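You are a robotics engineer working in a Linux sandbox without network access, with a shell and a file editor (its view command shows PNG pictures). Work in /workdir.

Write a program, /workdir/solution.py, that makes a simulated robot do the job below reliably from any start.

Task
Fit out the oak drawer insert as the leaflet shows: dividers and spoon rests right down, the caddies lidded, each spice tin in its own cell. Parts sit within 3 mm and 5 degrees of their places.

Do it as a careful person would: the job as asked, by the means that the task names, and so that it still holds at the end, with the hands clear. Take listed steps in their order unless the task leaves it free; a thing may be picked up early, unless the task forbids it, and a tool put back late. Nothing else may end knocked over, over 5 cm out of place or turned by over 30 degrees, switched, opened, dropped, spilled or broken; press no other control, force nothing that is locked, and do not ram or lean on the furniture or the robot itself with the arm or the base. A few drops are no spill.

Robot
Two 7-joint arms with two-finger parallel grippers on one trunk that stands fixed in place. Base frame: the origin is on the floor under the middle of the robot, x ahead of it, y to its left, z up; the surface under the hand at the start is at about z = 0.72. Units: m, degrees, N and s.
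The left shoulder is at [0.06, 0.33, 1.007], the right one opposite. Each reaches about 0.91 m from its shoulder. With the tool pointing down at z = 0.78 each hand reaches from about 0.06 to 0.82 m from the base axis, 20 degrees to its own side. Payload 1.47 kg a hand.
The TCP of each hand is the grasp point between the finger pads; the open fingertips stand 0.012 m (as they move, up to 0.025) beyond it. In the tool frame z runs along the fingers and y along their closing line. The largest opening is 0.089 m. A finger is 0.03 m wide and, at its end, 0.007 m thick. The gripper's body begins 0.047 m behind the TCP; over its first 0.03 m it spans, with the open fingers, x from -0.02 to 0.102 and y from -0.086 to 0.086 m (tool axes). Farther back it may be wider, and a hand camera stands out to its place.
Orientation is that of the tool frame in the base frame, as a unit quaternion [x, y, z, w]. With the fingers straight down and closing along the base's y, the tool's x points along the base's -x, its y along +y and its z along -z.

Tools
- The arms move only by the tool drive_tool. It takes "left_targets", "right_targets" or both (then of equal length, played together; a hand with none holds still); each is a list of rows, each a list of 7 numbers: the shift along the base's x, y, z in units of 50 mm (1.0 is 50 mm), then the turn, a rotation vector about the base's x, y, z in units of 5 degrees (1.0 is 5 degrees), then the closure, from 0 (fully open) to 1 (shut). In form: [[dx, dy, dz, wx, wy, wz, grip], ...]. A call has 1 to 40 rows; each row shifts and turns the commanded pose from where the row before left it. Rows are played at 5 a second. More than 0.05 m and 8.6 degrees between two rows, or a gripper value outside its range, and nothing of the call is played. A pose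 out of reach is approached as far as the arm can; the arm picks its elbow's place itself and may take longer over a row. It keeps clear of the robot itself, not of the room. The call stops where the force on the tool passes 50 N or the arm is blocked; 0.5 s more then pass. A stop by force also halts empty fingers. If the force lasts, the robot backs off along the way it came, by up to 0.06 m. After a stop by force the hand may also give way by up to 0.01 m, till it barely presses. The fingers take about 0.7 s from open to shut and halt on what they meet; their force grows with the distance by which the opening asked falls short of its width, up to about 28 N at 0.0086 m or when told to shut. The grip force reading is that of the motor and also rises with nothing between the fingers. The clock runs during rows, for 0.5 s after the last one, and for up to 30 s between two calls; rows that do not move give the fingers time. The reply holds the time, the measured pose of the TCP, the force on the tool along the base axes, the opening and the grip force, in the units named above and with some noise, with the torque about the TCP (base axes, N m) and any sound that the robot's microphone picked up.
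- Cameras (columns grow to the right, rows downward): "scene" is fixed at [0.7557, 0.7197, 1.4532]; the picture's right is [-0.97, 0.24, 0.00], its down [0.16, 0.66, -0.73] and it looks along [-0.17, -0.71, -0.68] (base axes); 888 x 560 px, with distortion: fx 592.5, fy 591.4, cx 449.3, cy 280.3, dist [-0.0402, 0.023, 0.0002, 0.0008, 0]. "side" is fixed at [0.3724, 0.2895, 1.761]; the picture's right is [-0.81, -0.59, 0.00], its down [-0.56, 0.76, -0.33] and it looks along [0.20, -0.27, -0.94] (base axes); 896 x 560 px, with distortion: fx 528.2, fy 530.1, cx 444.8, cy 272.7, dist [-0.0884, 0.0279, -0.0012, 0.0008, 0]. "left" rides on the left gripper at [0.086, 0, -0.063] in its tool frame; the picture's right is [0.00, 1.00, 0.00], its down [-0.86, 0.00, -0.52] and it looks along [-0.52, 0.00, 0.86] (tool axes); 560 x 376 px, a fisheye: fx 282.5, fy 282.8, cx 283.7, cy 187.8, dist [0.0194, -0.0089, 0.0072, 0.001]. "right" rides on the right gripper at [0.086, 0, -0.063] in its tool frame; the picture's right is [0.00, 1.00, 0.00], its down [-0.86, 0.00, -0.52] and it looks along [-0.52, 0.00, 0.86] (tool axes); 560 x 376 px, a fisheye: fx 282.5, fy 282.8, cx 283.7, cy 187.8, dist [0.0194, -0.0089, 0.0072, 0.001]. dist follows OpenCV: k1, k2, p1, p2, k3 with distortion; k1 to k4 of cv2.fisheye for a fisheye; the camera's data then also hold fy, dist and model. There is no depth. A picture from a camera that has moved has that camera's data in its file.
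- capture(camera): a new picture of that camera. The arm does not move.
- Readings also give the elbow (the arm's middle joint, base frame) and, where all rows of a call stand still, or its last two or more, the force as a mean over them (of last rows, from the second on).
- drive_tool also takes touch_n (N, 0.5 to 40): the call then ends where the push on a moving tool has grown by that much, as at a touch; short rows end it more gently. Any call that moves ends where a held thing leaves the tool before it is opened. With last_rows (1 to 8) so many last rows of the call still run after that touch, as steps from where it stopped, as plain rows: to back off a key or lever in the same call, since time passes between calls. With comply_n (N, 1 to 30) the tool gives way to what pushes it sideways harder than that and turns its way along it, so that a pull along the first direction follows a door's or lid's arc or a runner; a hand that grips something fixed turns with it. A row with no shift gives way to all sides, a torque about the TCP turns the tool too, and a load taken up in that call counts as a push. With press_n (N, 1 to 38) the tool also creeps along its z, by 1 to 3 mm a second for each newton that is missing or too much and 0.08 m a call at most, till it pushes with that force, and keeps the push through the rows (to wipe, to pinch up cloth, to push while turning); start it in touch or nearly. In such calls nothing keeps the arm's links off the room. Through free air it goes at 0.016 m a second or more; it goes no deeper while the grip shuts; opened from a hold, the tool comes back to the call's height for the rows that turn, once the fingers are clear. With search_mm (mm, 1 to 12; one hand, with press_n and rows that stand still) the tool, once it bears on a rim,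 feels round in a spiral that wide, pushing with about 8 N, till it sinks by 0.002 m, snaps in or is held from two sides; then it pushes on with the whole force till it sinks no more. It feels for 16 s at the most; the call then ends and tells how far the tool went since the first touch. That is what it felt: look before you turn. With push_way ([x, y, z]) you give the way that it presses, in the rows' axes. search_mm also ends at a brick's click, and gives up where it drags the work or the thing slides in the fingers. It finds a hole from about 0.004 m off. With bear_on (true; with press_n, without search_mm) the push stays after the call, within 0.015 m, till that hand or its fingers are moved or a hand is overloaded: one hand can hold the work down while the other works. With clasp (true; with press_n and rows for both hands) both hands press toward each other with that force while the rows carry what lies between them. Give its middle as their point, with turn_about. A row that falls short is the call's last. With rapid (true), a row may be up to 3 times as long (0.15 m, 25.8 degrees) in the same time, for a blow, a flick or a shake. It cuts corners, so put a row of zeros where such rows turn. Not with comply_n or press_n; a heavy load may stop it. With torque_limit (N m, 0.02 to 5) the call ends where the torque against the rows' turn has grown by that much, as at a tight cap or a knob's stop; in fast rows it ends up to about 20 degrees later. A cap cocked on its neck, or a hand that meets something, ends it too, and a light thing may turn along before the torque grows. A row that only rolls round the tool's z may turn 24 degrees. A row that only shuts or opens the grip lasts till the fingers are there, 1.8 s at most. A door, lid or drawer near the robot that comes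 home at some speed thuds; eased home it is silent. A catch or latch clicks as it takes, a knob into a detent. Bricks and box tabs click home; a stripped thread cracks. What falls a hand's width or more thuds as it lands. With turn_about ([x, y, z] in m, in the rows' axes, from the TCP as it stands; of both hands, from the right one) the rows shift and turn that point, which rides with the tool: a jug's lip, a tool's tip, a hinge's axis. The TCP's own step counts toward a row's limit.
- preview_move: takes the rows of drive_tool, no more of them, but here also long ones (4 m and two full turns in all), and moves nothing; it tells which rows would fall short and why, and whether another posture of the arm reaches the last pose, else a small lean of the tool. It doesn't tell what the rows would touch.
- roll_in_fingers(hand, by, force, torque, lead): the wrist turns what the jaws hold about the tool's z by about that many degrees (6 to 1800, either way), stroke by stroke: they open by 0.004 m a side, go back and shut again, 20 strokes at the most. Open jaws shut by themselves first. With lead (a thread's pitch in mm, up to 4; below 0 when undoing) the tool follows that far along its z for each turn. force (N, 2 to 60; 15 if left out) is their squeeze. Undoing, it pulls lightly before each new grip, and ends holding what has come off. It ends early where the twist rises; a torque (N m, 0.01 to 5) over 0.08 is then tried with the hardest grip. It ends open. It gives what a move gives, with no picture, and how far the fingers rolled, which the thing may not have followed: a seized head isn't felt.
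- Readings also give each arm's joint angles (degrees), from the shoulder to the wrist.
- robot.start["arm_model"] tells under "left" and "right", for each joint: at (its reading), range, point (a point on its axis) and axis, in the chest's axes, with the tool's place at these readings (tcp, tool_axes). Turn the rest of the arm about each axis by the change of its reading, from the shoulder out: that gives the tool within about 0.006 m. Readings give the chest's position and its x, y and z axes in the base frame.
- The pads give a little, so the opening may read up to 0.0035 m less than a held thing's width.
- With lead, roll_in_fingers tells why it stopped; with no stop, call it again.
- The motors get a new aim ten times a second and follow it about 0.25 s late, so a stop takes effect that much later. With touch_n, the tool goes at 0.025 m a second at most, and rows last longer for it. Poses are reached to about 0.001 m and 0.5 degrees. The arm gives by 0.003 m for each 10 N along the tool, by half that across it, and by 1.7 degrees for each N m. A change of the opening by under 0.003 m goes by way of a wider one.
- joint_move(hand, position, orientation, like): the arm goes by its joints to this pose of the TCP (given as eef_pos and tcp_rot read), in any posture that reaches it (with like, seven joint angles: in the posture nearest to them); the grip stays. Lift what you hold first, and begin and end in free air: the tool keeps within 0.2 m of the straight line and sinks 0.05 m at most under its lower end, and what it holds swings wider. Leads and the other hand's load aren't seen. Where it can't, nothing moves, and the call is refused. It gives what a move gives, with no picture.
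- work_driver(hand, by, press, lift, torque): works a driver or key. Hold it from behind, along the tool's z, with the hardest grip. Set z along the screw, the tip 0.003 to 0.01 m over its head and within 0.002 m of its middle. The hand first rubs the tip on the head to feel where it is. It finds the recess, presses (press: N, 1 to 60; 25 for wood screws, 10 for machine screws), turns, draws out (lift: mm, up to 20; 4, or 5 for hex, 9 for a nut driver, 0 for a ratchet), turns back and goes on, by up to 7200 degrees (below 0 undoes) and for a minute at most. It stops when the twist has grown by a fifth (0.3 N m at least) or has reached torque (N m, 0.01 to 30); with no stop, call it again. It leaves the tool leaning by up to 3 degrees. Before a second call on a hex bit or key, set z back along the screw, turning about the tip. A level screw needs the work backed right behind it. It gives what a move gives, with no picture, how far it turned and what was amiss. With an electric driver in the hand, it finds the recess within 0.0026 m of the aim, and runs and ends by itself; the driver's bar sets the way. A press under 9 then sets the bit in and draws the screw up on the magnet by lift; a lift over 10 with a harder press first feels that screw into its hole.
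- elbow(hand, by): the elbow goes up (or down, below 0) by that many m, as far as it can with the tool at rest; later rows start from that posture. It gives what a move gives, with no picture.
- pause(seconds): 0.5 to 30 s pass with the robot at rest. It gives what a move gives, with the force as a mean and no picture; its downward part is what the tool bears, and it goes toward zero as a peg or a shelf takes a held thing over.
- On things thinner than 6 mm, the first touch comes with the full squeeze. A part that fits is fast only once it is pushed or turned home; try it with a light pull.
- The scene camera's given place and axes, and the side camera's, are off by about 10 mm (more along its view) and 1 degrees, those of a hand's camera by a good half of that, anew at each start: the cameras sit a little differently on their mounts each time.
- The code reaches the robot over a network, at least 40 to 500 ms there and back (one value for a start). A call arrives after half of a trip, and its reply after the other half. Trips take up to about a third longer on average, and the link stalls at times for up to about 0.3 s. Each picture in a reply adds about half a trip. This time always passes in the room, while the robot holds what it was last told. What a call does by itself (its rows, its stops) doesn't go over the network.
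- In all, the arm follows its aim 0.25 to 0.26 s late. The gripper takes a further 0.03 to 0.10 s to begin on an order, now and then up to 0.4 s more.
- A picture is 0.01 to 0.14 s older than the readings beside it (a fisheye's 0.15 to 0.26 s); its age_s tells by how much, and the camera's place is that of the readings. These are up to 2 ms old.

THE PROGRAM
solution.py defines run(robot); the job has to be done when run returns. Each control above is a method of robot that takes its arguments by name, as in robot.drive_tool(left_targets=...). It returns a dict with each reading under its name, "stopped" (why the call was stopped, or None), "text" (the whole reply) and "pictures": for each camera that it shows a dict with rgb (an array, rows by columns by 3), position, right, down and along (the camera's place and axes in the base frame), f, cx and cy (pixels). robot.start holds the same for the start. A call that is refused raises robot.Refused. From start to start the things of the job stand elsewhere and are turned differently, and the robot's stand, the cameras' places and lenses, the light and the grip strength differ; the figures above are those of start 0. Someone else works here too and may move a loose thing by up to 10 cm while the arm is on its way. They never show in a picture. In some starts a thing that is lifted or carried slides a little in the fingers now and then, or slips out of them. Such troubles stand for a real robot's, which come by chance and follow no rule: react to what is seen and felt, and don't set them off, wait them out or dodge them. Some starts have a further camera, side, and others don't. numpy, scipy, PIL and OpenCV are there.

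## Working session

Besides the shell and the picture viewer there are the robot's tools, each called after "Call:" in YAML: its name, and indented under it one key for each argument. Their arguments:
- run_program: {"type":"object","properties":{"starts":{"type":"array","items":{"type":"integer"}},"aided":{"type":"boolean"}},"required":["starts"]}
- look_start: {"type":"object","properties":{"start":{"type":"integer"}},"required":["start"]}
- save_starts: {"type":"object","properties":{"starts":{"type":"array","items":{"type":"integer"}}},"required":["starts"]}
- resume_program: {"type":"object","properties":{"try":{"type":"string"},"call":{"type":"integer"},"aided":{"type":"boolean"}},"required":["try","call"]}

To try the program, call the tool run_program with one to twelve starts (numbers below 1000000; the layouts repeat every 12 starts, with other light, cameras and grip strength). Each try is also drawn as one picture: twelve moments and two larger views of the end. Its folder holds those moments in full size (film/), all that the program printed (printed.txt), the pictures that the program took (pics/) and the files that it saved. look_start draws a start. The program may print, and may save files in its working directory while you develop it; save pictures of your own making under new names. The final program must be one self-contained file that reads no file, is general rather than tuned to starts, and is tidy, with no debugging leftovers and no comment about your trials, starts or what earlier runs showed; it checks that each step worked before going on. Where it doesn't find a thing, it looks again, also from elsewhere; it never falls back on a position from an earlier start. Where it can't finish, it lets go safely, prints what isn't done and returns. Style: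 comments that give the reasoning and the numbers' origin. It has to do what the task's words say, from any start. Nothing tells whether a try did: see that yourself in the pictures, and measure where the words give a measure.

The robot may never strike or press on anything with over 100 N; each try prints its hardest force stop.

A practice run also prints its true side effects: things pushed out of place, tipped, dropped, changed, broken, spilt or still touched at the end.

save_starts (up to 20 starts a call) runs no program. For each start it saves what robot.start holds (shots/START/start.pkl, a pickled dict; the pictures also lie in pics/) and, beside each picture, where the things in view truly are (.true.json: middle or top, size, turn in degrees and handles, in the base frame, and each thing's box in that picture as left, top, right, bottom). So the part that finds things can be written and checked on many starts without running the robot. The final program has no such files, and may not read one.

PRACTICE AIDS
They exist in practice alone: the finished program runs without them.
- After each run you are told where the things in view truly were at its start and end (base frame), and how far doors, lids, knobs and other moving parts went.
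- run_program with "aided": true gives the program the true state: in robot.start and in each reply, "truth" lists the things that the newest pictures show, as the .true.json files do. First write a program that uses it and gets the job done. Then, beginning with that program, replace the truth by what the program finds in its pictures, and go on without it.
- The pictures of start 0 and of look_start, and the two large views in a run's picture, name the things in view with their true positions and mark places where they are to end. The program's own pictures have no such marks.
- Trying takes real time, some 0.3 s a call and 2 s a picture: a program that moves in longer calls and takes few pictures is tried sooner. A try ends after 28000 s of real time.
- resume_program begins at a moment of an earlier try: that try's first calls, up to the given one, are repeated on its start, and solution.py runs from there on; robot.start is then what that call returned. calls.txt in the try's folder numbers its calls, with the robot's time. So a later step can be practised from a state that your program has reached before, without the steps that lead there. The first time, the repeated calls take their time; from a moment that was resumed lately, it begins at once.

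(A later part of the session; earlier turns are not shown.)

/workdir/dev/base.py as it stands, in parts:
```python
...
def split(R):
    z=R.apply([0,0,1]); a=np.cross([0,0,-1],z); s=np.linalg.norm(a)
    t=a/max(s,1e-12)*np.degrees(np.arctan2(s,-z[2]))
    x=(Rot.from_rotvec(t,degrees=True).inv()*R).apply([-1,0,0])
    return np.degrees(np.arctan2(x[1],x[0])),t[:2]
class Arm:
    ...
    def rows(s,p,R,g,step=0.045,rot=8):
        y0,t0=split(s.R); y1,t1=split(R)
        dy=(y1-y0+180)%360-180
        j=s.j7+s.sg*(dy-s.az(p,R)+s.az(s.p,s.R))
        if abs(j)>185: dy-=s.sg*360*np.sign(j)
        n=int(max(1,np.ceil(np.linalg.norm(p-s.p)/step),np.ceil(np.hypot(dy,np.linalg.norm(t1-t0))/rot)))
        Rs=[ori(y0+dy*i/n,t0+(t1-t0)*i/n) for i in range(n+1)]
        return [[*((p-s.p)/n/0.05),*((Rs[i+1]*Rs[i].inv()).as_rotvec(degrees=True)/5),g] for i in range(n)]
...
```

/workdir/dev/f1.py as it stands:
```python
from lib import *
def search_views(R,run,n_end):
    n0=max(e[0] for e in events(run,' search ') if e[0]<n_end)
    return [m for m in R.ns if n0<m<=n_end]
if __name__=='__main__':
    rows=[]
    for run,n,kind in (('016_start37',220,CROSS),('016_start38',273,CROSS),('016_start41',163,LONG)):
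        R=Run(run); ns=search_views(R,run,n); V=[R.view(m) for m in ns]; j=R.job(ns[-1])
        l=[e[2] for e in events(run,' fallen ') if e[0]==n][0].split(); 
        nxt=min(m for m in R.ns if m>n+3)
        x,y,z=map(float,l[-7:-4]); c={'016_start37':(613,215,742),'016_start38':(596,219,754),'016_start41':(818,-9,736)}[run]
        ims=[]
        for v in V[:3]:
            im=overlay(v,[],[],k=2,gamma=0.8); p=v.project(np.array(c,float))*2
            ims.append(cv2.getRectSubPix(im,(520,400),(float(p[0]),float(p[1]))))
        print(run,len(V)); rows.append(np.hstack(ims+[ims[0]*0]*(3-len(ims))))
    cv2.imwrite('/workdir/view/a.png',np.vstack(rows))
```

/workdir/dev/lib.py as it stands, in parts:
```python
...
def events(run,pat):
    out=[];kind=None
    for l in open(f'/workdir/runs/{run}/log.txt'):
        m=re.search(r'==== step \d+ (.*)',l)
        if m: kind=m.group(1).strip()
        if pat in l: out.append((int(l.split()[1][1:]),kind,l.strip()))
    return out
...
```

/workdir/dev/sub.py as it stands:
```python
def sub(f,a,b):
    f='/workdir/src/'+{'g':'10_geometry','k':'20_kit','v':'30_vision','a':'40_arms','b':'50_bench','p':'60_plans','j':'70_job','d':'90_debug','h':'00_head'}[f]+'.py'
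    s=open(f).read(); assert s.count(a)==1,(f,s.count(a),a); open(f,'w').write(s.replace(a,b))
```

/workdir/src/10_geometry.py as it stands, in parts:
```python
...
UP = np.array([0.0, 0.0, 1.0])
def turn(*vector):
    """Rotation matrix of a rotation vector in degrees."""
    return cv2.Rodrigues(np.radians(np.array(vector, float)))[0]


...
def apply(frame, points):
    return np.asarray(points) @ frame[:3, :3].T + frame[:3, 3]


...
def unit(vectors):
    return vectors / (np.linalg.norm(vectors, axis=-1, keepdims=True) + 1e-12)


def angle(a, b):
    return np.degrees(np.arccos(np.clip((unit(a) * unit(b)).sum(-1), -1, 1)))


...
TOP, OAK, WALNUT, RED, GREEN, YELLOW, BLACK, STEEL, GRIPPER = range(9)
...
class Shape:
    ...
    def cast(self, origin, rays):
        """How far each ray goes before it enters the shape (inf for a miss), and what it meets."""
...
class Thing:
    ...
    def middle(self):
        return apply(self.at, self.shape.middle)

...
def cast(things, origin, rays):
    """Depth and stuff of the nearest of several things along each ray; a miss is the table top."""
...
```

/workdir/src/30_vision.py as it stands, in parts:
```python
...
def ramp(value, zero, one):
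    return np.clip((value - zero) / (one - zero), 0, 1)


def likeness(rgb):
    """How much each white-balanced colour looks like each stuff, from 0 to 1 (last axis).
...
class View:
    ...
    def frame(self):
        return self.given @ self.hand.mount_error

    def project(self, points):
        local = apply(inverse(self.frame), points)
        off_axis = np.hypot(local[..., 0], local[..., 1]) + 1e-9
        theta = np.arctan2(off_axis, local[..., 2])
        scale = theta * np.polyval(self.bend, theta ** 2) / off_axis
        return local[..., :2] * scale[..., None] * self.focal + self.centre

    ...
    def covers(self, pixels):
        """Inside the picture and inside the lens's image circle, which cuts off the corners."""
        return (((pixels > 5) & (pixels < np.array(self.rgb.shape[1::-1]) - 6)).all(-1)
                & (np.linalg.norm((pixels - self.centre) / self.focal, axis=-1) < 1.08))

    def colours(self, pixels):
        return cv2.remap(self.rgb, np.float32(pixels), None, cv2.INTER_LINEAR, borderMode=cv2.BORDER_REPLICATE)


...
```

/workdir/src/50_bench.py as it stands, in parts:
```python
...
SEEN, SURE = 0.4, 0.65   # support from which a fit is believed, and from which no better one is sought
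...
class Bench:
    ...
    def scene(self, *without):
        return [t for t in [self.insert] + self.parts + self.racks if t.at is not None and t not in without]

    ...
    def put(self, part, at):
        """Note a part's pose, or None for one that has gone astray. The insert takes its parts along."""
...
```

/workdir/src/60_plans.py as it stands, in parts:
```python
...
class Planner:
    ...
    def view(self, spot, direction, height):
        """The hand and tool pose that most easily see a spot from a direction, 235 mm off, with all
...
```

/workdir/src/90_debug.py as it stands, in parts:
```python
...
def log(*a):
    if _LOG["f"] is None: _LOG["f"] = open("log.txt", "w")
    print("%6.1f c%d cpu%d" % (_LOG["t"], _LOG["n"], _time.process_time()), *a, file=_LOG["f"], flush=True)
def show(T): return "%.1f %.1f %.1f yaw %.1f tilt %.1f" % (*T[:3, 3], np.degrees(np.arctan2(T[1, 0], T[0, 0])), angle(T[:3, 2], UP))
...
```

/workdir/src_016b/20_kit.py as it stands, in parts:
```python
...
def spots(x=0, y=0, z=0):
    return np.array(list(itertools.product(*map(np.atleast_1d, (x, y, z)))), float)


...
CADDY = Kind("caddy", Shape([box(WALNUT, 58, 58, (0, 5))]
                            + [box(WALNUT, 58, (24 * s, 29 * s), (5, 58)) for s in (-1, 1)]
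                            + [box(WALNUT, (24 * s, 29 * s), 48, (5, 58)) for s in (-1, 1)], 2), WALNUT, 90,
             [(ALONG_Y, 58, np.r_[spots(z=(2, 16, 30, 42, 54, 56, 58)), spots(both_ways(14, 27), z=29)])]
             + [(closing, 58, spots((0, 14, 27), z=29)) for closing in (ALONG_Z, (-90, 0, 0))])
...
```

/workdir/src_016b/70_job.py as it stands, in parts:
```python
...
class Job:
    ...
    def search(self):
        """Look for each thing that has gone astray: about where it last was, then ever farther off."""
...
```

View /workdir/view/a.png

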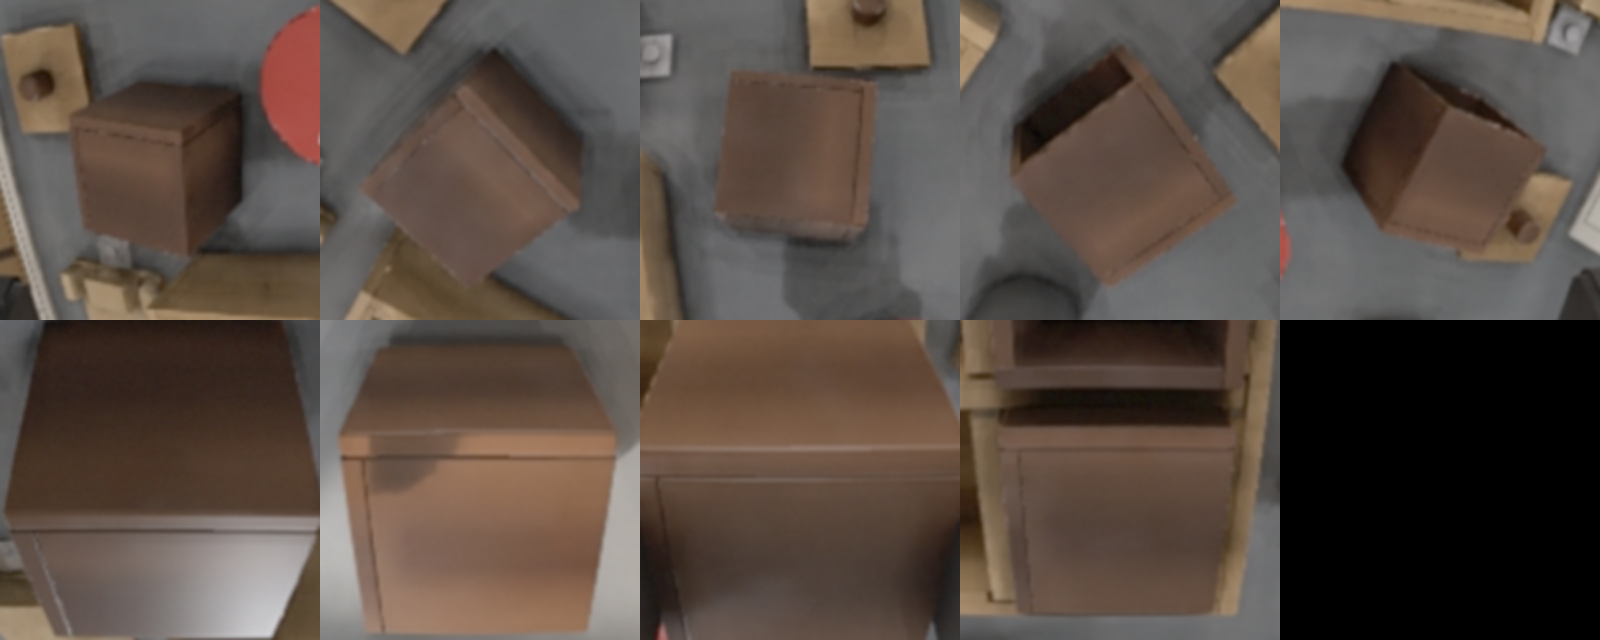

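```bash
cd /workdir/dev; cat > c2.py <<'E'
from f2 import *
def steps(at,views,scene):
    rim=np.vstack([spots(26.5,np.arange(-16,17,4),58)@turn(0,0,y).T for y in range(0,360,90)])
    inner=np.vstack([spots(19,np.arange(-16,17,4),58)@turn(0,0,y).T for y in range(0,360,90)])
    P=apply(at,np.stack([rim,inner])); out=[]
    for v in views:
        eye=v.frame[:3,3]; sight=(P-eye).reshape(-1,3); px=v.project(P)
        depth,_=cast([v.fingers]+scene,eye,unit(sight))
        ok=((depth>np.linalg.norm(sight,axis=1)).reshape(2,-1)&v.covers(px)).all(0)&(np.linalg.norm(px[0]-px[1],axis=1)>4)&(-unit(P[0]-eye)@at[:3,2]>0.2)
        rgb=v.colours(px); ok&=likeness(rgb)[0,:,WALNUT]>0.5
        b=np.log(rgb.sum(2)+15); out+=list((b[0]-b[1])[ok])
    return np.array(out)
def fmt(s): return '%3d %5.2f %5.2f'%(len(s),np.mean(np.minimum(np.abs(s),0.4)),np.median(s)) if len(s) else '       -       '
if __name__=='__main__':
  for run in sys.argv[1:]:
    R=Run(run); txt=[e for p in ('confirm caddy','measure caddy','fallen caddy') for e in events(run,p)]
    done=set()
    for n,_,l in sorted(txt):
        if n in done or n not in R.P: continue
        done.add(n)
        ns=[n]
        while any(ns[0]-k in R.P for k in (3,4,5)) and len(ns)<5 and ('fallen' in l or any(e[0]<n and e[0]>n-25 for e in events(run,'inspect')+events(run,'search'))): ns.insert(0,max(m for m in R.ns if m<ns[0]))
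        nn=min([m for m in R.ns if m>n],default=n); V=[R.view(m) for m in ns]
        sc=R.scene(nn if 'confirm' not in l else n)
        for t in sc:
            if t.name=='caddy' and not any(o.name=='lid' and np.linalg.norm(o.middle-t.middle)<45 for o in sc) and np.linalg.norm(t.middle-V[-1].tool[:3,3])<(120 if len(ns)==1 else 300):
                o=[q for q in sc if q is not t]
                print(run[-2:],n,l.split()[3][:4],len(V),t.middle.round(),'tilt %3d'%angle(t.at[:3,2],UP),'|'.join(fmt(steps(t.at@f,V,o)) for f in [np.eye(4)]+CADDY.flips))
E
python3 c2.py 018_start59 018_start55 018_start56 018_start57 018_start58 018_start60 018_start61 018_start62 | cut -c1-150
```

```text
59 665 conf 1 [ 695. -294.  749.] tilt   0  36  0.40  1.74|       -       |       -       |       -       | 36  0.05  0.01|       -       
59 685 meas 1 [653. -77. 761.] tilt   0  35  0.40  1.52|       -       |       -       |       -       | 11  0.28  0.34|       -       
59 689 conf 1 [ 634. -400.  749.] tilt   0  36  0.40  1.56|       -       |       -       |       -       |       -       | 36  0.16  0.11
59 715 fall 5 [ 705. -246.  748.] tilt 179        -       |180  0.07  0.03| 60  0.09  0.01| 71  0.18  0.04| 13  0.40  0.87|       -       
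59 715 fall 5 [654. -77. 761.] tilt   0  93  0.40  1.38|       -       |  8  0.33  0.33| 42  0.20  0.20|       -       |       -       
59 720 conf 5 [ 705. -246.  748.] tilt 179        -       |162  0.08  0.02| 59  0.12 -0.01| 36  0.15  0.04| 13  0.40  0.87|       -       
59 720 conf 5 [654. -77. 761.] tilt   0  66  0.40  1.40|       -       |       -       | 41  0.22  0.23|       -       |       -       
59 755 conf 1 [371.  -1. 749.] tilt   0  36  0.08  0.00|       -       | 36  0.11  0.00|       -       |       -       |       -       
59 778 meas 1 [ 664. -145.  761.] tilt   0  36  0.07  0.03|       -       | 11  0.34  0.59|       -       |       -       |       -       
59 778 meas 1 [654. -77. 761.] tilt   0  27  0.40  1.19|       -       |       -       |       -       |       -       |       -       
59 796 meas 5 [ 664. -143.  761.] tilt   1 180  0.08  0.02|       -       | 22  0.35  0.43| 18  0.32  0.30|       -       | 16  0.30  0.31
59 796 meas 5 [654. -77. 761.] tilt   0 179  0.40  1.37|       -       | 18  0.25  0.26| 23  0.07 -0.02| 12  0.33  0.43|       -       
55 569 conf 1 [ 696. -282.  749.] tilt   0  36  0.40  1.75|       -       |       -       | 36  0.08  0.02|       -       |       -       
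55 599 fall 1 [ 646. -117.  805.] tilt   0  36  0.40  1.57|       -       | 19  0.08 -0.03|       -       |       -       | 30  0.12 -0.08
55 605 conf 1 [ 646. -117.  805.] tilt   0  35  0.40  1.44|       -       |       -       | 26  0.07 -0.01|       -       |       -       
55 625 meas 1 [639. -95. 761.] tilt   0  36  0.40  1.37|       -       |       -       |  9  0.35  0.36|       -       |       -       
55 629 conf 1 [ 675. -417.  749.] tilt   0  36  0.40  1.59|       -       |       -       |       -       | 29  0.12  0.12|       -       
55 648 meas 1 [ 629. -163.  761.] tilt   0  36  0.40  1.57|       -       |       -       |       -       | 12  0.20  0.20|       -       
55 648 meas 1 [639. -95. 761.] tilt   0  36  0.40  1.34|       -       |       -       |       -       |       -       |       -       
56 453 conf 1 [ 685. -265.  749.] tilt   0  36  0.40  1.54|       -       |       -       |       -       |       -       | 21  0.26  0.25
56 471 meas 1 [ 660. -105.  761.] tilt   0  36  0.40  1.50|       -       |       -       |       -       |       -       | 11  0.31  0.37
56 476 conf 1 [ 609. -405.  749.] tilt   0  36  0.40  1.70|       -       |       -       |       -       | 35  0.10  0.00|       -       
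56 495 meas 1 [ 653. -174.  761.] tilt   0  36  0.40  1.72|       -       |       -       |       -       | 11  0.12  0.10|       -       
56 495 meas 1 [ 660. -106.  761.] tilt   0  36  0.40  1.54|       -       |       -       |       -       |       -       |       -       
56 513 meas 5 [ 653. -174.  761.] tilt   0 179  0.40  1.60|       -       |  7  0.37  0.39| 25  0.32  0.42| 21  0.23  0.25| 20  0.35  0.43
56 513 meas 5 [ 660. -105.  761.] tilt   0 180  0.40  1.38|       -       | 20  0.29  0.30| 23  0.12  0.07| 22  0.33  0.42|  2  0.17  0.17
57 423 conf 1 [ 704. -288.  749.] tilt   0  36  0.40  1.88|       -       |       -       |       -       | 36  0.12  0.05|       -       
57 450 fall 5 [ 686. -397.  749.] tilt   0 147  0.40  1.69|       -       |  9  0.05 -0.03|       -       | 62  0.11  0.05|114  0.16  0.10
57 450 fall 5 [ 686. -257.  749.] tilt   0 180  0.40  1.72|       -       | 51  0.11  0.01| 39  0.12  0.00| 52  0.15  0.16| 50  0.10  0.08
57 455 conf 5 [ 686. -397.  749.] tilt   0 169  0.40  1.69|       -       |       -       |       -       | 98  0.10  0.02|126  0.17  0.09
57 455 conf 5 [ 686. -257.  749.] tilt   0 180  0.40  1.79|       -       | 24  0.10  0.03| 26  0.16  0.06| 88  0.15  0.10| 50  0.10  0.08
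57 472 meas 1 [ 612. -114.  761.] tilt   0  36  0.40  1.56|       -       |       -       |       -       |  3  0.21  0.09|       -       
57 476 conf 1 [ 686. -397.  749.] tilt   0  36  0.40  1.78|       -       |       -       |       -       | 36  0.05 -0.01|       -       
57 493 meas 1 [ 608. -183.  761.] tilt   0  36  0.40  1.68|       -       |       -       |       -       | 10  0.28  0.28|       -       
57 493 meas 1 [ 612. -114.  761.] tilt   0  36  0.40  1.38|       -       |       -       |       -       |       -       |       -       
58 594 conf 1 [ 701. -293.  749.] tilt   0  36  0.40  1.62|       -       |       -       |       -       | 35  0.05  0.03|       -       
58 594 conf 1 [ 694. -374.  749.] tilt   0  36  0.38  1.60|       -       |       -       |       -       |       -       | 14  0.35  1.04
58 623 conf 5 [ 694. -374.  749.] tilt   0 153  0.40  1.65|       -       | 44  0.13 -0.01|       -       |  5  0.10 -0.11| 91  0.19  0.08
58 627 conf 5 [ 685. -265.  749.] tilt   0 180  0.40  1.71|       -       |       -       | 62  0.09  0.06| 60  0.09  0.07| 33  0.10  0.02
58 627 conf 5 [ 694. -374.  749.] tilt   0 167  0.40  1.69|       -       | 27  0.13 -0.05|       -       | 38  0.10 -0.07|127  0.19  0.09
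58 649 meas 1 [ 609. -111.  761.] tilt   0  36  0.40  1.56|       -       |       -       |  8  0.25  0.25|       -       |       -       
58 653 conf 1 [ 694. -374.  749.] tilt   0  36  0.40  1.52|       -       |       -       |       -       |       -       | 36  0.14  0.03
58 683 meas 1 [ 610. -111.  761.] tilt   0  27  0.40  1.37|       -       |       -       |       -       |       -       |       -       
58 683 meas 1 [ 604. -180.  761.] tilt   0  36  0.40  1.72|       -       |       -       |       -       |       -       | 12  0.22  0.21
58 700 meas 5 [ 610. -111.  761.] tilt   0 178  0.40  1.38|       -       | 24  0.14  0.04| 10  0.34  0.33|       -       | 14  0.27  0.14
58 700 meas 5 [ 603. -180.  761.] tilt   0 177  0.40  1.57|       -       | 14  0.38  0.42|  4  0.26  0.28| 21  0.30  0.39| 23  0.29  0.27
60 483 conf 1 [ 693. -279.  749.] tilt   0  36  0.40  2.02|       -       |       -       |       -       | 36  0.07  0.02|       -       
60 508 meas 1 [ 617. -106.  761.] tilt   0  36  0.40  1.65|       -       |       -       |       -       | 11  0.25  0.27|       -       
60 512 conf 1 [ 633. -378.  749.] tilt   0  36  0.40  1.62|       -       |       -       |       -       | 36  0.16  0.06|       -       
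60 539 fall 5 [ 615. -268.  811.] tilt   0 177  0.40  1.53|       -       | 36  0.11 -0.06| 36  0.10  0.07| 68  0.10  0.06| 54  0.12  0.05
60 539 fall 5 [ 617. -106.  761.] tilt   0 124  0.40  1.27|       -       |       -       | 38  0.15  0.13| 10  0.28  0.28|       -       
60 543 conf 5 [ 615. -268.  811.] tilt   0 177  0.40  1.63|       -       |       -       | 36  0.10  0.07|104  0.11  0.06| 36  0.13  0.04
60 543 conf 5 [ 617. -106.  761.] tilt   0  97  0.39  1.33|       -       |       -       | 27  0.16  0.14| 10  0.28  0.28|       -       
60 566 meas 1 [ 600. -170.  761.] tilt   0  36  0.40  1.71|       -       |       -       |       -       | 11  0.16  0.15|       -       
60 566 meas 1 [ 617. -106.  761.] tilt   0  36  0.40  1.43|       -       |       -       |       -       |       -       |       -       
61 464 conf 1 [ 689. -250.  750.] tilt   0  36  0.40  1.85|       -       |       -       |       -       | 36  0.10  0.03|       -       
61 483 meas 1 [625. -80. 761.] tilt   0  36  0.40  1.51|       -       |       -       |       -       | 11  0.35  0.38|       -       
61 487 conf 1 [ 698. -350.  749.] tilt   0  36  0.40  1.62|       -       |       -       |       -       | 35  0.10  0.06|       -       
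61 514 fall 5 [ 695. -343.  749.] tilt   0 180  0.40  1.72|       -       | 27  0.08 -0.01| 27  0.07  0.05| 41  0.15  0.12| 41  0.11  0.09
61 514 fall 5 [625. -80. 761.] tilt   0  35  0.40  1.33|       -       |       -       | 22  0.28  0.27|  4  0.37  0.37|       -       
61 519 conf 5 [ 695. -343.  749.] tilt   0 180  0.40  1.82|       -       |       -       | 27  0.07  0.05| 77  0.12  0.08| 27  0.12  0.10
61 519 conf 5 [625. -80. 761.] tilt   0  35  0.40  1.33|       -       |       -       | 22  0.28  0.27|  4  0.37  0.37|       -       
61 536 meas 1 [ 617. -149.  761.] tilt   0  36  0.40  1.72|       -       |       -       |       -       | 11  0.32  0.35|       -       
61 536 meas 1 [624. -80. 761.] tilt   0  36  0.40  1.37|       -       |       -       |       -       |       -       |       -       
62 446 conf 1 [ 690. -277.  749.] tilt   0  36  0.40  1.82|       -       |       -       |       -       | 36  0.09  0.03|       -       
62 446 conf 1 [ 675. -358.  749.] tilt   0  25  0.40  2.23|       -       |       -       | 27  0.06  0.02| 35  0.25  0.26|       -       
62 476 fall 5 [ 665. -208.  749.] tilt   0 178  0.40  1.58|       -       | 11  0.12 -0.11| 25  0.08  0.02| 51  0.10  0.06| 31  0.16  0.06
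62 476 fall 5 [ 675. -358.  749.] tilt   0 121  0.40  1.75|       -       |       -       |       -       |119  0.16  0.12| 34  0.18  0.13
62 481 conf 5 [ 665. -208.  749.] tilt   0 178  0.40  1.67|       -       |       -       | 61  0.08  0.01| 51  0.10  0.06| 17  0.17  0.03
62 481 conf 5 [ 675. -358.  749.] tilt   0 146  0.40  1.91|       -       |       -       |       -       |155  0.16  0.10| 29  0.18  0.15
62 498 meas 1 [605. -89. 761.] tilt   0  36  0.40  1.47|       -       |       -       | 11  0.24  0.27|       -       |       -       
62 503 conf 1 [ 675. -358.  749.] tilt   0  36  0.40  1.60|       -       |       -       |       -       | 32  0.08  0.06|       -       
62 521 meas 1 [606. -89. 761.] tilt   0  27  0.40  1.43|       -       |       -       |       -       |       -       |       -       
62 521 meas 1 [ 595. -157.  761.] tilt   0  36  0.40  1.65|       -       |       -       |       -       | 11  0.27  0.31|       -       
```

```bash
cd /workdir/dev; cat sub.py; cat > e1.py <<'E'
from sub import sub
sub('v','''def calibrate(insert, views''','''def gape(at, views, scene):
    """How clearly the top of a caddy at a pose shows as open (up to 1) or as closed (down to -1).

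    Edges don't tell: it is a cube, and the joints on its sides pass for a rim. But just inside the
    true rim it is 2.4 to 9 times darker than on it, where shading makes for 1.5 times at most.
    """
    points = apply(at, [np.vstack([spots(x, np.arange(-16, 17, 4), 58) @ turn(0, 0, yaw) for yaw in range(0, 360, 90)])
                        for x in (26.5, 19)])
    votes = []
    for view in views:
        sight, pixels = points - view.frame[:3, 3], view.project(points)
        depth, _ = cast([view.fingers] + scene, view.frame[:3, 3], unit(sight).reshape(-1, 3))
        rgb = view.colours(pixels)
        shown = (((depth.reshape(2, -1) > np.linalg.norm(sight, axis=2)) & view.covers(pixels)).all(0)
                 & (unit(sight[0]) @ at[:3, 2] < -0.2) & (np.linalg.norm(pixels[0] - pixels[1], axis=1) > 4)
                 & (likeness(rgb)[0, :, WALNUT] > 0.5))
        rim, inside = rgb[:, shown].mean(2) + 5
        votes += list(2 * ramp(rim / inside, 1.3, 2.3) - 1)
    return sum(votes) / (len(votes) + 10)


def calibrate(insert, views''')
sub('b','''        log("fallen", part.name, round(score, 2), at is not None and show(at))  #D
        if score > SEEN:
''','''        if score > SEEN and part.kind is CADDY:
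            at = max([at] + [at @ flip for flip in CADDY.flips], key=lambda way: gape(way, views, self.scene()))
        log("fallen", part.name, round(score, 2), at is not None and show(at))  #D
        if score > SEEN:
''')
sub('b','''        self.put(part, trial.at if score > least else None)
        return score > least
''','''        seen = score > least and (part.kind is not CADDY or gape(trial.at, views, self.scene(part)) > -0.3)
        self.put(part, trial.at if seen else None)
        return seen
''')
E
python3 e1.py; cat > c3.py <<'E'
from f2 import *
for run in sys.argv[1:]:
    R=Run(run); out=[]
    for n,_,l in events(run,'confirm caddy'):
        if n not in R.P: continue
        v=R.view(n); sc=R.scene(n); cs=[t for t in sc if t.name=='caddy']
        if not cs: continue
        t=min(cs,key=lambda t:np.linalg.norm(t.middle-v.tool[:3,3]))
        out.append('%.2f'%gape(t.at,[v],[q for q in sc if q is not t]))
    print(run,*out)
E
python3 c3.py $(ls keep | grep '^01[578]'); for s in 56 64; do ../lg 018 $s 'step 9' 130 'step 11' | grep -B3 -A4 "didn't get"; done
```

```text
def sub(f,a,b):
    f='/workdir/src/'+{'g':'10_geometry','k':'20_kit','v':'30_vision','a':'40_arms','b':'50_bench','p':'60_plans','j':'70_job','d':'90_debug','h':'00_head'}[f]+'.py'
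    s=open(f).read(); assert s.count(a)==1,(f,s.count(a),a); open(f,'w').write(s.replace(a,b))
015_start23 0.78 0.43
015_start24 0.78 0.65
015_start25 0.78 0.70
015_start26 0.78 0.00 0.73
015_start27 0.78 0.78
015_start28 0.78 0.78
015_start29 0.78 0.78
015_start30 0.78 0.61
015_start31 0.78 0.38
015_start32 0.60 0.78
015_start33 0.78 0.78
015_start34 0.62 0.54
017_start43
017_start44
017_start45
017_start46
017_start47
017_start48
017_start49
017_start50
017_start51
017_start52
017_start53
017_start54
018_start55 0.78 0.78 0.51
018_start56 0.78 0.78
018_start57 0.78 0.78 0.78
018_start58 0.71 0.62 0.78 0.58
018_start59 0.78 0.54 0.00 -0.78
018_start60 0.78 0.74 0.74
018_start61 0.78 0.73 0.73
018_start62 0.78 0.77 0.78
018_start63 0.78 0.78 0.78
018_start64 0.78 0.78 0.78
018_start65 0.78 0.78
018_start66 0.78 0.62 0.78
c565 accept lid [271.06 4.58] [-229.2 -129.8 -63.9]
c565 plan lid 10.9 16 {'right': ([-1. -0. -8.] [ 0. 2. 41.])}
c570 confirm lid 0.72 [-0.33 -0.2 -0.02 0 -0 -0.25]
c576 MISHAP the fingers didn't get the lid
c576 search lid [ 761. -414. 733.]
c590 hunt 10 lid 0.73 734.4 -358.3 719.8 yaw 3.2 tilt 0
c590 fallen lid 0.73 734.4 -358.3 719.8 yaw 3.2 tilt 0
c590 ==== step 10 lid
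c508 accept lid [236.72 10.23] [ 204.1 -101.6 -63.6]
c508 plan lid 11.1 16 {'right': ([ -4. -1. -15.] [ 0. 4. 42.])}
c515 confirm lid 0.68 [0.19 -0.05 0.01 0 -0 0.05]
c520 MISHAP the fingers didn't get the lid
c520 search lid [ 774. -257. 733.]
c531 hunt 10 lid 0.69 717.5 -283.7 720.7 yaw -0.4 tilt 0
c531 fallen lid 0.69 717.5 -283.7 720.7 yaw -0.4 tilt 0
c531 confirm lid 0.68 [0.1 -0.25 0.05 -0 -0 -0.03]
```

```bash
cd /workdir; ./lg 018 65 'step 11' 150 | head -90; grep truth runs/018_start65/log.txt | grep pepper | cut -c1-100
```

```text
c635 ==== step 11 pepper tin
c635 accept pepper tin [308.99 0.01] [ 286.8 -114.5 -12. ]
c635 plan pepper tin 8.4 56 {'right': ([ 1. -0. -0.] [ 0. -0. 71.])}
c642 confirm pepper tin 0.7 [0.29 0.05 0.01 0 -0 0.23]
c649 DROP pepper tin 0.62
c651 MISHAP dropped on purpose
c654 search pepper tin [ 489. -171. 856.]
c670 confirm insert 0.8 [0.02 0.4 -0.02 0 -0 -0.02]
c670 hunt 10 pepper tin 0 479.3 -280.7 827.9 yaw 11.2 tilt 180
c670 hunt 24 pepper tin 0 468.1 -263 828.5 yaw 121.4 tilt 157.5
c670 fallen pepper tin 0 489.2 -170.7 824.7 yaw 5.5 tilt 0.2
c670 confirm curry tin 0.63 [2.64 -10.44 -0.6 -0 0 -5.77]
c670 search pepper tin [ 489. -171. 856.]
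c691 confirm insert 0.8 [-0.2 -0.22 -0.14 0 -0 0.05]
c691 hunt 10 pepper tin 0 390.2 -255.9 783.9 yaw 4.2 tilt 90
c691 hunt 24 pepper tin 0 395.2 -258.8 810.1 yaw -96.3 tilt 112.5
c691 fallen pepper tin 0 489.2 -170.7 824.7 yaw 5.5 tilt 0.2
c691 confirm curry tin 0.63 [-0.23 -0.66 -0.19 -0 0 -0.41]
c691 search pepper tin [ 560. -210. 721.]
c712 confirm insert 0.81 [-0.07 0.3 -0.09 -0 -0 -0.03]
c712 hunt 10 pepper tin 0.1 707 -139.1 774.5 yaw -179.1 tilt 90
c712 hunt 24 pepper tin 0.11 442 -140.8 802.1 yaw 171.7 tilt 159.1
c712 fallen pepper tin 0.1 707 -139.1 774.5 yaw -179.1 tilt 90
c712 confirm paprika tin 0.7 [-0.2 -0.32 -0.67 -0 -0 0.58]
c712 confirm curry tin 0.63 [-0.34 0.3 -0.13 -0 0 0.29]
c712 search pepper tin [ 360. -210. 721.]
c728 MISHAP a move didn't arrive (the arm was blocked (forearm on something outside); the commanded pose is now the measured one)
c728 search pepper tin [560. 0. 721.]
c747 confirm insert 0.83 [0.22 -0.39 0.23 0 -0 0.03]
c747 hunt 10 pepper tin 0 656.5 90 818.9 yaw 180 tilt 90
c747 hunt 24 pepper tin 0 456.2 -64.6 788.5 yaw 138.1 tilt 157.5
c747 fallen pepper tin 0 489.2 -170.7 824.7 yaw 5.5 tilt 0.2
c747 search pepper tin [360. 0. 721.]
c766 confirm insert 0.86 [-0.09 -0.14 0.33 0 0 0.01]
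c766 hunt 10 pepper tin 0.08 226.6 81.4 781 yaw -98.2 tilt 180
c766 hunt 24 pepper tin 0.14 268.2 -139.8 746.8 yaw -37.9 tilt 77.6
c766 fallen pepper tin 0.14 268.2 -139.8 746.8 yaw -37.9 tilt 77.6
c766 search pepper tin [ 560. -420. 721.]
c784 hunt 10 pepper tin 0.08 529.9 -270.6 788.7 yaw -102.6 tilt 90
c784 hunt 24 pepper tin 0 659 -295.6 830.1 yaw 96.3 tilt 112.5
c784 fallen pepper tin 0.08 529.9 -270.6 788.7 yaw -102.6 tilt 90
c784 confirm thyme tin 0.57 [0.26 -0.1 -0.37 0 -0 0.01]
c784 search pepper tin [ 760. -210. 721.]
c796 hunt 10 pepper tin 0.17 762.5 -271 746.3 yaw 178.7 tilt 90
c796 hunt 24 pepper tin 0.15 885.8 -328.2 787.7 yaw 21.4 tilt 157.9
c796 fallen pepper tin 0.17 762.5 -271 746.3 yaw 178.7 tilt 90
c796 search pepper tin [ 360. -420. 721.]
c814 hunt 10 pepper tin 0.11 202.9 -364.3 747.5 yaw 176.6 tilt 90
c814 hunt 24 pepper tin 0.1 265 -344.5 747.7 yaw -68.3 tilt 89.5
c814 fallen pepper tin 0.11 202.9 -364.3 747.5 yaw 176.6 tilt 90
c814 search pepper tin [760. 0. 721.]
c830 confirm insert 0.78 [-0.01 -0.61 -0.16 0 -0 0.09]
c830 hunt 10 pepper tin 0 845.9 27.7 823.9 yaw -4.2 tilt 90
c830 hunt 24 pepper tin 0.17 865.8 8.3 772.8 yaw -91.1 tilt 115.7
c830 fallen pepper tin 0.17 865.8 8.3 772.8 yaw -91.1 tilt 115.7
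c830 search pepper tin [ 760. -420. 721.]
c845 hunt 10 pepper tin 0.06 705.1 -507.8 747.9 yaw -96.5 tilt 90
c845 hunt 24 pepper tin 0.2 868.7 -321.3 786.6 yaw 71 tilt 160.7
c845 fallen pepper tin 0.2 868.7 -321.3 786.6 yaw 71 tilt 160.7
c845 search pepper tin [560. 210. 721.]
c864 confirm insert 0.83 [0.01 0.74 0.01 -0 -0 -0.09]
c864 hunt 10 pepper tin 0.09 656 130.6 794.6 yaw 173.2 tilt 90
c864 hunt 24 pepper tin 0.13 672.6 100.7 773.4 yaw 167.2 tilt 27.6
c864 fallen pepper tin 0.09 656 130.6 794.6 yaw 173.2 tilt 90
c864 search pepper tin [360. 210. 721.]
c878 confirm insert 0.79 [0.1 0.14 0.1 0 0 0.06]
c878 hunt 10 pepper tin 0.1 223.5 360.3 753.3 yaw -179.2 tilt 90
c878 hunt 24 pepper tin 0.1 228.3 296.1 757.4 yaw 0.3 tilt 92.1
c878 fallen pepper tin 0.1 223.5 360.3 753.3 yaw -179.2 tilt 90
c878 search pepper tin [760. 210. 721.]
c892 confirm insert 0.83 [-0.34 -0.64 -0.24 -0 0 -0.02]
c892 hunt 10 pepper tin 0 803.4 82.3 778.9 yaw 4.2 tilt 90
c892 hunt 24 pepper tin 0.22 869.2 170 790.7 yaw -38 tilt 158.1
c892 fallen pepper tin 0.22 869.2 170 790.7 yaw -38 tilt 158.1
c892 search pepper tin [560. 420. 721.]
c902 hunt 10 pepper tin 0.4 658.5 560 747.4 yaw 54 tilt 90
c902 hunt 24 pepper tin 0.37 625.1 533.5 794.3 yaw 91.9 tilt 158.6
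c902 fallen pepper tin 0.4 658.5 560 747.4 yaw 54 tilt 90
c902 search pepper tin [360. 420. 721.]
c912 hunt 10 pepper tin 0 313.4 337.3 778.9 yaw 4.2 tilt 90
c912 hunt 24 pepper tin 0 466.3 487 818.8 yaw 104.7 tilt 135
c912 fallen pepper tin 0 489.2 -170.7 824.7 yaw 5.5 tilt 0.2
c912 search pepper tin [760. 420. 721.]
c922 hunt 10 pepper tin 0.3 635.7 490.8 720.7 yaw 15.4 tilt 0
c922 hunt 24 pepper tin 0.41 638 545.7 789.1 yaw -20 tilt 131.5
c922 fallen pepper tin 0.41 638 545.7 789.1 yaw -20 tilt 131.5
c922 ==== step 11 pepper tin
c922 accept pepper tin [616.63 131.5 ] [-639.4 19.3 56.4]
c922 plan pepper tin 17.8 54 {'left': ([71. 9. -9.] [ 0. 12. 9.])}
c927 confirm pepper tin 0.13 [1.17 -0.89 -0 0 -0 0.88]
  14.7 c9 cpu0   truth pepper tin (0.387, -0.356, 0.751) -83.0 0
1114.9 c657 cpu133   truth pepper tin (0.245, -0.168, 0.748) -41.0 89
```

```bash
cd /workdir; for s in 56 61; do ./lg 018 $s 'DROP curry' 110 | grep -v 'hunt 10\|confirm' | head -40;  grep truth runs/018_start$s/log.txt | grep curry | cut -c1-100; done
```

```text
c797 DROP curry tin 0.59
c799 MISHAP dropped on purpose
c802 search curry tin [ 516. -204. 841.]
c821 hunt 24 curry tin 0 530.8 -89.7 827.7 yaw 37.7 tilt 157.5
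c821 fallen curry tin 0.08 610 -138.7 819.1 yaw -9.1 tilt 90
c821 search curry tin [ 516. -204. 841.]
c841 hunt 24 curry tin 0.03 440.1 -299.7 742.8 yaw 129.8 tilt 69
c841 fallen curry tin 0.1 495.4 -123.6 817.1 yaw -1 tilt 90
c841 search curry tin [ 560. -210. 720.]
c860 hunt 24 curry tin 0 654 -82.5 758.1 yaw 180 tilt 90
c860 fallen curry tin 0 516.4 -204.4 809.5 yaw 9.9 tilt 0.1
c860 search curry tin [ 360. -210. 720.]
c876 MISHAP a move didn't arrive (the arm was blocked (forearm on something outside); the commanded pose is no
c876 search curry tin [560. 0. 720.]
c895 hunt 24 curry tin 0.1 659.9 -62.6 794.1 yaw -11.7 tilt 90.9
c895 fallen curry tin 0.09 672 -27.3 823.1 yaw 96.5 tilt 180
c895 search curry tin [ 560. -420. 720.]
c910 fallen curry tin 0.72 500 -400.4 781.4 yaw 10.8 tilt 180
c910 ==== step 14 curry tin
c910 accept curry tin [239.53 179.98] [239.1 5.1 49.3]
c910 plan curry tin 18 54 {'right': ([-64. -0. 0.] [0. 0. 2.])}
c922 take over left [-140. -35. -20.] 62 [ 3. 12. 31.]
c939 ==== step 14 curry tin
c939 accept curry tin [243.34 90. ] [-144.3 -164.3 16. ]
c939 plan curry tin 15.7 62 {'right': ([85. -0. 0.] [ 0. 12. 31.])}
c953 take over left [-60. -35. -20.] 56 [-0. -2. 67.]
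c971 ==== step 14 curry tin
c971 accept curry tin [217.92 0. ] [-148. -159.5 -12. ]
c971 plan curry tin 8.7 56 {'right': ([40. -0. 0.] [-0. 0. 71.])}
c988 hand fit 0.51 1 [-0.1 0. -0. -0. -0.9 -0. ]
c994 lowered True 0.4 [0.74 -0.03 0.32 -0.02 0.13 0.42] [[ 0.1 -0.5 0.3]]
c999 measure curry tin 0.63 [0.86 0.12 0 -0 0 0.09]
c999 accept curry tin [0.87 0. ] [-0.2 0.8 0. ]
c999 ==== inspect 8
c1017 measure lid 0.79 [0.01 -0 0.15 -0.14 -0.04 0.04]
c1017 accept lid [0.48 0.56] [ 0.4 -0.3 -0. ]
c1017 measure lid 0.74 [0.02 0.02 0.16 0.02 -0.29 -0.06]
c1017 accept lid [0.87 0.3 ] [ 0.4 -0.8 0.1]
c1017 measure pepper tin 0.65 [-0.55 -0.66 0.01 -0.48 0.55 0.06]
c1017 accept pepper tin [1.88 0.66] [ 1.9 0.9 -0.2]
  13.7 c8 cpu0   truth curry tin (0.513, -0.285, 0.751) -87.0 0
1116.0 c650 cpu148   truth curry tin (0.516, -0.309, 0.751) -86.0 0
1400.0 c806 cpu188   truth curry tin (0.501, -0.4, 0.751) 71.0 180
1720.9 c946 cpu268   truth curry tin (0.335, -0.001, 0.748) -97.0 89
1793.4 c979 cpu275   truth curry tin (0.37, 0.0, 0.751) -153.0 0
1807.0 c988 cpu275   truth curry tin (0.517, -0.162, 0.84) -152.0 0
1827.4 c999 cpu275   truth curry tin (0.518, -0.161, 0.763) -152.0 0
c777 DROP curry tin 0.58
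c779 MISHAP dropped on purpose
c782 search curry tin [ 490. -176. 841.]
c798 hunt 24 curry tin 0 493.3 -265.9 808 yaw 79.5 tilt 90
c798 fallen curry tin 0 490.4 -176.3 810.5 yaw 6.9 tilt 0.5
c798 search curry tin [ 490. -176. 841.]
c815 hunt 24 curry tin 0 505.5 -283.4 843 yaw -20.9 tilt 135
c815 fallen curry tin 0 490.4 -176.3 810.5 yaw 6.9 tilt 0.5
c815 search curry tin [ 560. -210. 720.]
c836 hunt 24 curry tin 0.08 671.7 -104.3 842.7 yaw 121 tilt 155.9
c836 fallen curry tin 0.04 680.5 -188.7 761.8 yaw 73.3 tilt 90
c836 search curry tin [ 360. -210. 720.]
c852 MISHAP a move didn't arrive (the arm was blocked (forearm on something outside); the commanded pose is no
c852 search curry tin [560. 0. 720.]
c871 hunt 24 curry tin 0.11 684.4 -77.4 773.1 yaw 164.3 tilt 89.5
c871 fallen curry tin 0.1 684.3 -77.3 773.3 yaw 171.4 tilt 90
c871 search curry tin [360. 0. 720.]
c890 hunt 24 curry tin 0 515.3 -19.2 758 yaw -12.6 tilt 90
c890 fallen curry tin 0 490.4 -176.3 810.5 yaw 6.9 tilt 0.5
c890 search curry tin [ 560. -420. 720.]
c910 hunt 24 curry tin 0.63 465.9 -490.4 746.8 yaw -41.2 tilt 87
c910 fallen curry tin 0.63 465.9 -490.4 746.8 yaw -41.2 tilt 87
c910 ==== step 14 curry tin
c910 accept curry tin [326.71 86.97] [356.2 27.9 14.6]
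c910 plan curry tin 14.3 54 {'right': ([ 86. -41. 7.] [10. 0. 38.])}
c926 ==== step 14 curry tin
c926 accept curry tin [172.7 0. ] [-121.2 -122.4 -12. ]
c926 plan curry tin 8.6 56 {'right': ([38. -0. -0.] [-0. 0. 71.])}
c940 hand fit 0.54 1.1 [-0.2 0. -0.3 -0. -0.9 -0. ]
c959 lowered True 0.84 [0.38 0.06 0.59 0.07 -0.4 -0.29] [[ 0.3 -0.3 1.2]]
c964 measure curry tin 0.63 [0.39 -0.38 0 -0 0 0.18]
c964 accept curry tin [0.54 0. ] [0.3 0.4 0. ]
c964 ==== inspect 8
c987 measure lid 0.74 [0.23 0.02 0.15 0.08 0.08 0.01]
c987 accept lid [1.78 0.45] [ 1.4 -1.1 0. ]
c987 measure lid 0.67 [0.24 -0.05 0.18 -0.24 -0.08 -0.34]
c987 accept lid [0.92 0.59] [-0.2 0.8 0.2]
c987 measure pepper tin 0.65 [-0.06 -0.16 0.07 -0.02 0.15 -0.1]
c987 accept pepper tin [1.13 0.5 ] [ 0. 1.3 -0.3]
c987 measure paprika tin 0.42 [0.02 0.4 0.06 0.61 0.38 -0]
  14.7 c9 cpu0   truth curry tin (0.518, -0.293, 0.751) -95.0 0
1396.4 c785 cpu220   truth curry tin (0.468, -0.46, 0.748) -15.0 89
1713.6 c932 cpu303   truth curry tin (0.37, 0.001, 0.751) -95.0 0
1726.2 c940 cpu303   truth curry tin (0.478, -0.132, 0.84) -95.0 1
1757.4 c964 cpu303   truth curry tin (0.478, -0.133, 0.763) -95.0 0
```

```bash
cd /workdir; ./raw 018 65 712 730 r; grep -n 'blocked' runs/01[5-8]*/log.txt | grep MISHAP | cut -c1-140
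```

```text
1226.8 c712 confirm insert 0.81 [-0.07, 0.3, -0.09, -0.0, -0.0, -0.03]
1226.8 c712 proposals pepper tin 47
1226.8 c712 hunt 10 pepper tin 0.1 707.0 -139.1 774.5 yaw -179.1 tilt 90.0
1226.8 c712 proposals pepper tin 305
1226.8 c712 hunt 24 pepper tin 0.11 442.0 -140.8 802.1 yaw 171.7 tilt 159.1
1226.8 c712 fallen pepper tin 0.1 707.0 -139.1 774.5 yaw -179.1 tilt 90.0
1226.8 c712 confirm paprika tin 0.7 [-0.2, -0.32, -0.67, -0.0, -0.0, 0.58]
1226.8 c712 confirm curry tin 0.63 [-0.34, 0.3, -0.13, -0.0, 0.0, 0.29]
1226.8 c712 search pepper tin [ 360. -210. 721.]
1240.9 c713 > r [514.3, -193.5, 889.9] o89.0/0 F[0, 0, 0] j[33, 28, -99, -311] 
1246.6 c714 > r [348.8, -250.6, 891.9] o89.0/0 F[-1, 1, 0] j[47, 57, 59, -194] 
1247.4 c715 > r [348.9, -250.3, 891.9] o89.0/0 F[0, 0, 1] j[47, 57, 59, -196] 
1249.0 c717 > r [348.5, -250.7, 891.9] o89.0/0 F[0, 0, 0] j[19, 46, 80, -307] 
1252.1 c718 > r [400.7, -209.8, 893.6] o89.0/0 F[0, 0, 0] j[11, 52, 16, -323] 
1253.0 c719 > r [400.3, -210.0, 893.4] o89.0/0 F[0, 0, 0] j[11, 52, 16, -323] 
1256.2 c721 > r [358.8, -169.2, 893.4] o89.0/0 F[0, 0, -1] j[6, 51, -62, -343] 
1257.1 c722 > r [359.1, -169.3, 893.4] o89.0/0 F[1, 1, 0] j[6, 51, -62, -343] 
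1259.4 c724 > r [350.8, -250.5, 892.3] o89.0/0 F[0, -1, 0] j[-26, 42, -91, -405] 
1260.2 c725 > r [350.9, -250.2, 892.3] o89.0/0 F[0, 0, 0] j[-26, 42, -90, -402] 
1261.5 c727 > r [350.9, -250.7, 892.3] o89.0/0 F[0, 0, 0] j[-21, 43, -94, -390] 
1263.8 c728 > r [312.7, -252.6, 884.3] o89.0/0 F[-1, 0, 1] j[-44, 39, -93, -467] row 6 (right hand): the arm was blocked (forearm on something outside)
1263.8 c728 MISHAP a move didn't arrive (row 6 (right hand): the arm was blocked (forearm on something outside)
1263.8 c728 search pepper tin [560. 0. 721.]
1265.3 c729 > r [312.7, -252.7, 884.2] o89.0/0 F[0, 1, 0] j[-14, 41, -118, -376] 
1270.2 c730 > r [581.9, -35.0, 893.0] o89.0/0 F[0, 0, 2] j[11, 50, 60, -264] 
runs/018_start56/log.txt:1350:1534.5 c876 cpu224 MISHAP a move didn't arrive (stopped in row 4 (right hand): the arm was blocked (forearm on
runs/018_start61/log.txt:1319:1532.4 c852 cpu256 MISHAP a move didn't arrive (stopped in row 4 (right hand): the arm was blocked (forearm on
runs/018_start65/log.txt:1108:1263.8 c728 cpu178 MISHAP a move didn't arrive (stopped in row 6 (right hand): the arm was blocked (forearm on
```

View /workdir/start0/pics/000_scene.png

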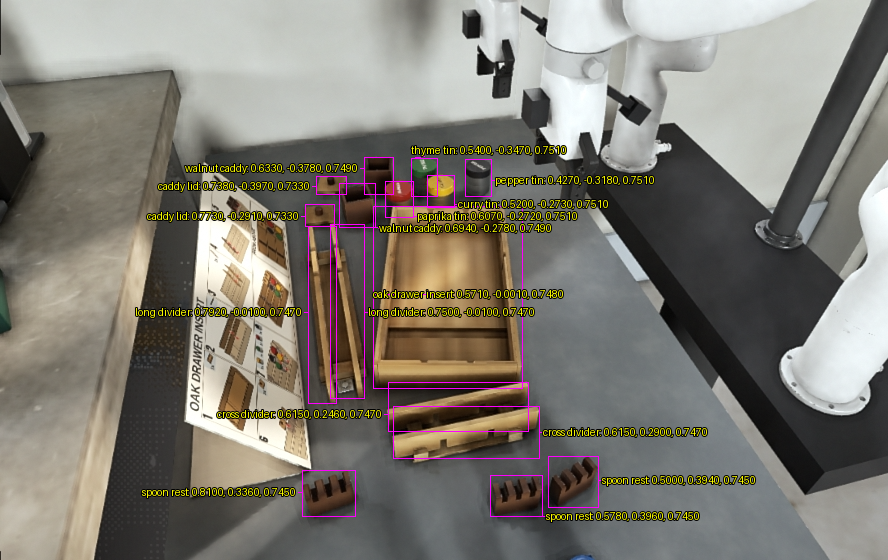

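```bash
cd /workdir/dev; cat > el.py <<'E'
import re,glob,sys,collections
for run in sorted(sum((glob.glob(f'/workdir/runs/{r}*') for r in sys.argv[1:]),[])):
    last='';rows=[]
    for l in open(run+'/log.txt'):
        if ' > ' in l:
            m=re.search(r' r (\[.*?\]) .*? j\[(.*?)\]',l); j=eval('['+m.group(2)+']')
            if j[3]<-425: rows.append((j[3],j[0],l.split()[1],[round(x) for x in eval(m.group(1))],last))
        elif any(k in l for k in ('search','plan ','take over','inspect','shove','clasp')): last=' '.join(l.split()[3:6])
    rows.sort(); seen=set(); out=[]
    for r in rows:
        if r[4] not in seen: seen.add(r[4]); out.append(r)
    print(run[-11:],*[str(r).replace("'",'').replace(', ',' ') for r in out[:3]])
E
python3 el.py 015 017 018
```

```text
015_start23 (-459 -47 c1 [416 -202 1076] )
015_start24 (-455 -64 c0 [481 -315 993] )
015_start25 (-512 -56 c1 [429 -278 1003] )
015_start26 (-470 -47 c0 [411 -213 1036] ) (-470 -12 c305 [344 -88 1021] take over right)
015_start27 (-482 -85 c0 [557 -335 1021] )
015_start28 (-498 -61 c0 [442 -242 984] )
015_start29 (-483 -44 c0 [401 -231 1076] )
015_start30 (-514 -41 c0 [379 -266 1076] )
015_start31 (-472 -47 c0 [411 -212 1038] )
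015_start32 (-482 -63 c0 [461 -232 1016] )
015_start33 (-470 -48 c0 [413 -208 1033] )
015_start34 (-509 -41 c0 [382 -261 1076] )
017_start43 (-430 87 c0 [552 -282 992] )
017_start44 (-453 -85 c0 [545 -307 1026] )
017_start45
017_start46 (-484 -87 c0 [570 -312 1012] )
017_start47 (-452 -44 c0 [423 -251 1019] )
017_start48 (-509 -41 c0 [384 -259 1076] )
017_start49 (-461 -66 c0 [479 -306 983] )
017_start50 (-482 -43 c0 [405 -292 1034] )
017_start51 (-463 -7 c270 [328 -61 1023] take over right) (-462 -60 c0 [461 -289 985] )
017_start52 (-481 -45 c0 [404 -226 1055] )
017_start53 (-463 -48 c0 [415 -205 1028] )
017_start54
018_start55 (-454 -46 c79 [400 -402 970] ) (-453 42 c1269 [717 -420 893] search paprika tin)
018_start56 (-498 -51 c876 [328 -249 886] search curry tin) (-494 -42 c0 [392 -246 1076] ) (-431 37 c588 [705 -398 884] search lid [)
018_start57 (-506 -41 c0 [381 -264 1076] )
018_start58 (-481 -87 c0 [555 -324 997] )
018_start59 (-490 -43 c0 [396 -241 1076] )
018_start60 (-443 -48 c0 [450 -303 1050] )
018_start61 (-506 -53 c852 [334 -250 888] search curry tin) (-477 -48 c0 [409 -217 1027] ) (-466 86 c927 [369 -9 867] plan curry tin)
018_start62 (-504 -42 c0 [386 -256 1076] )
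018_start63 (-434 -42 c79 [400 -400 970] )
018_start64 (-493 -45 c0 [398 -237 1039] )
018_start65 (-467 -44 c728 [313 -253 884] search pepper tin) (-443 -44 c80 [401 -399 969] )
018_start66 (-494 -42 c0 [393 -245 1076] ) (-489 -22 c859 [345 -83 975] take over left)
```

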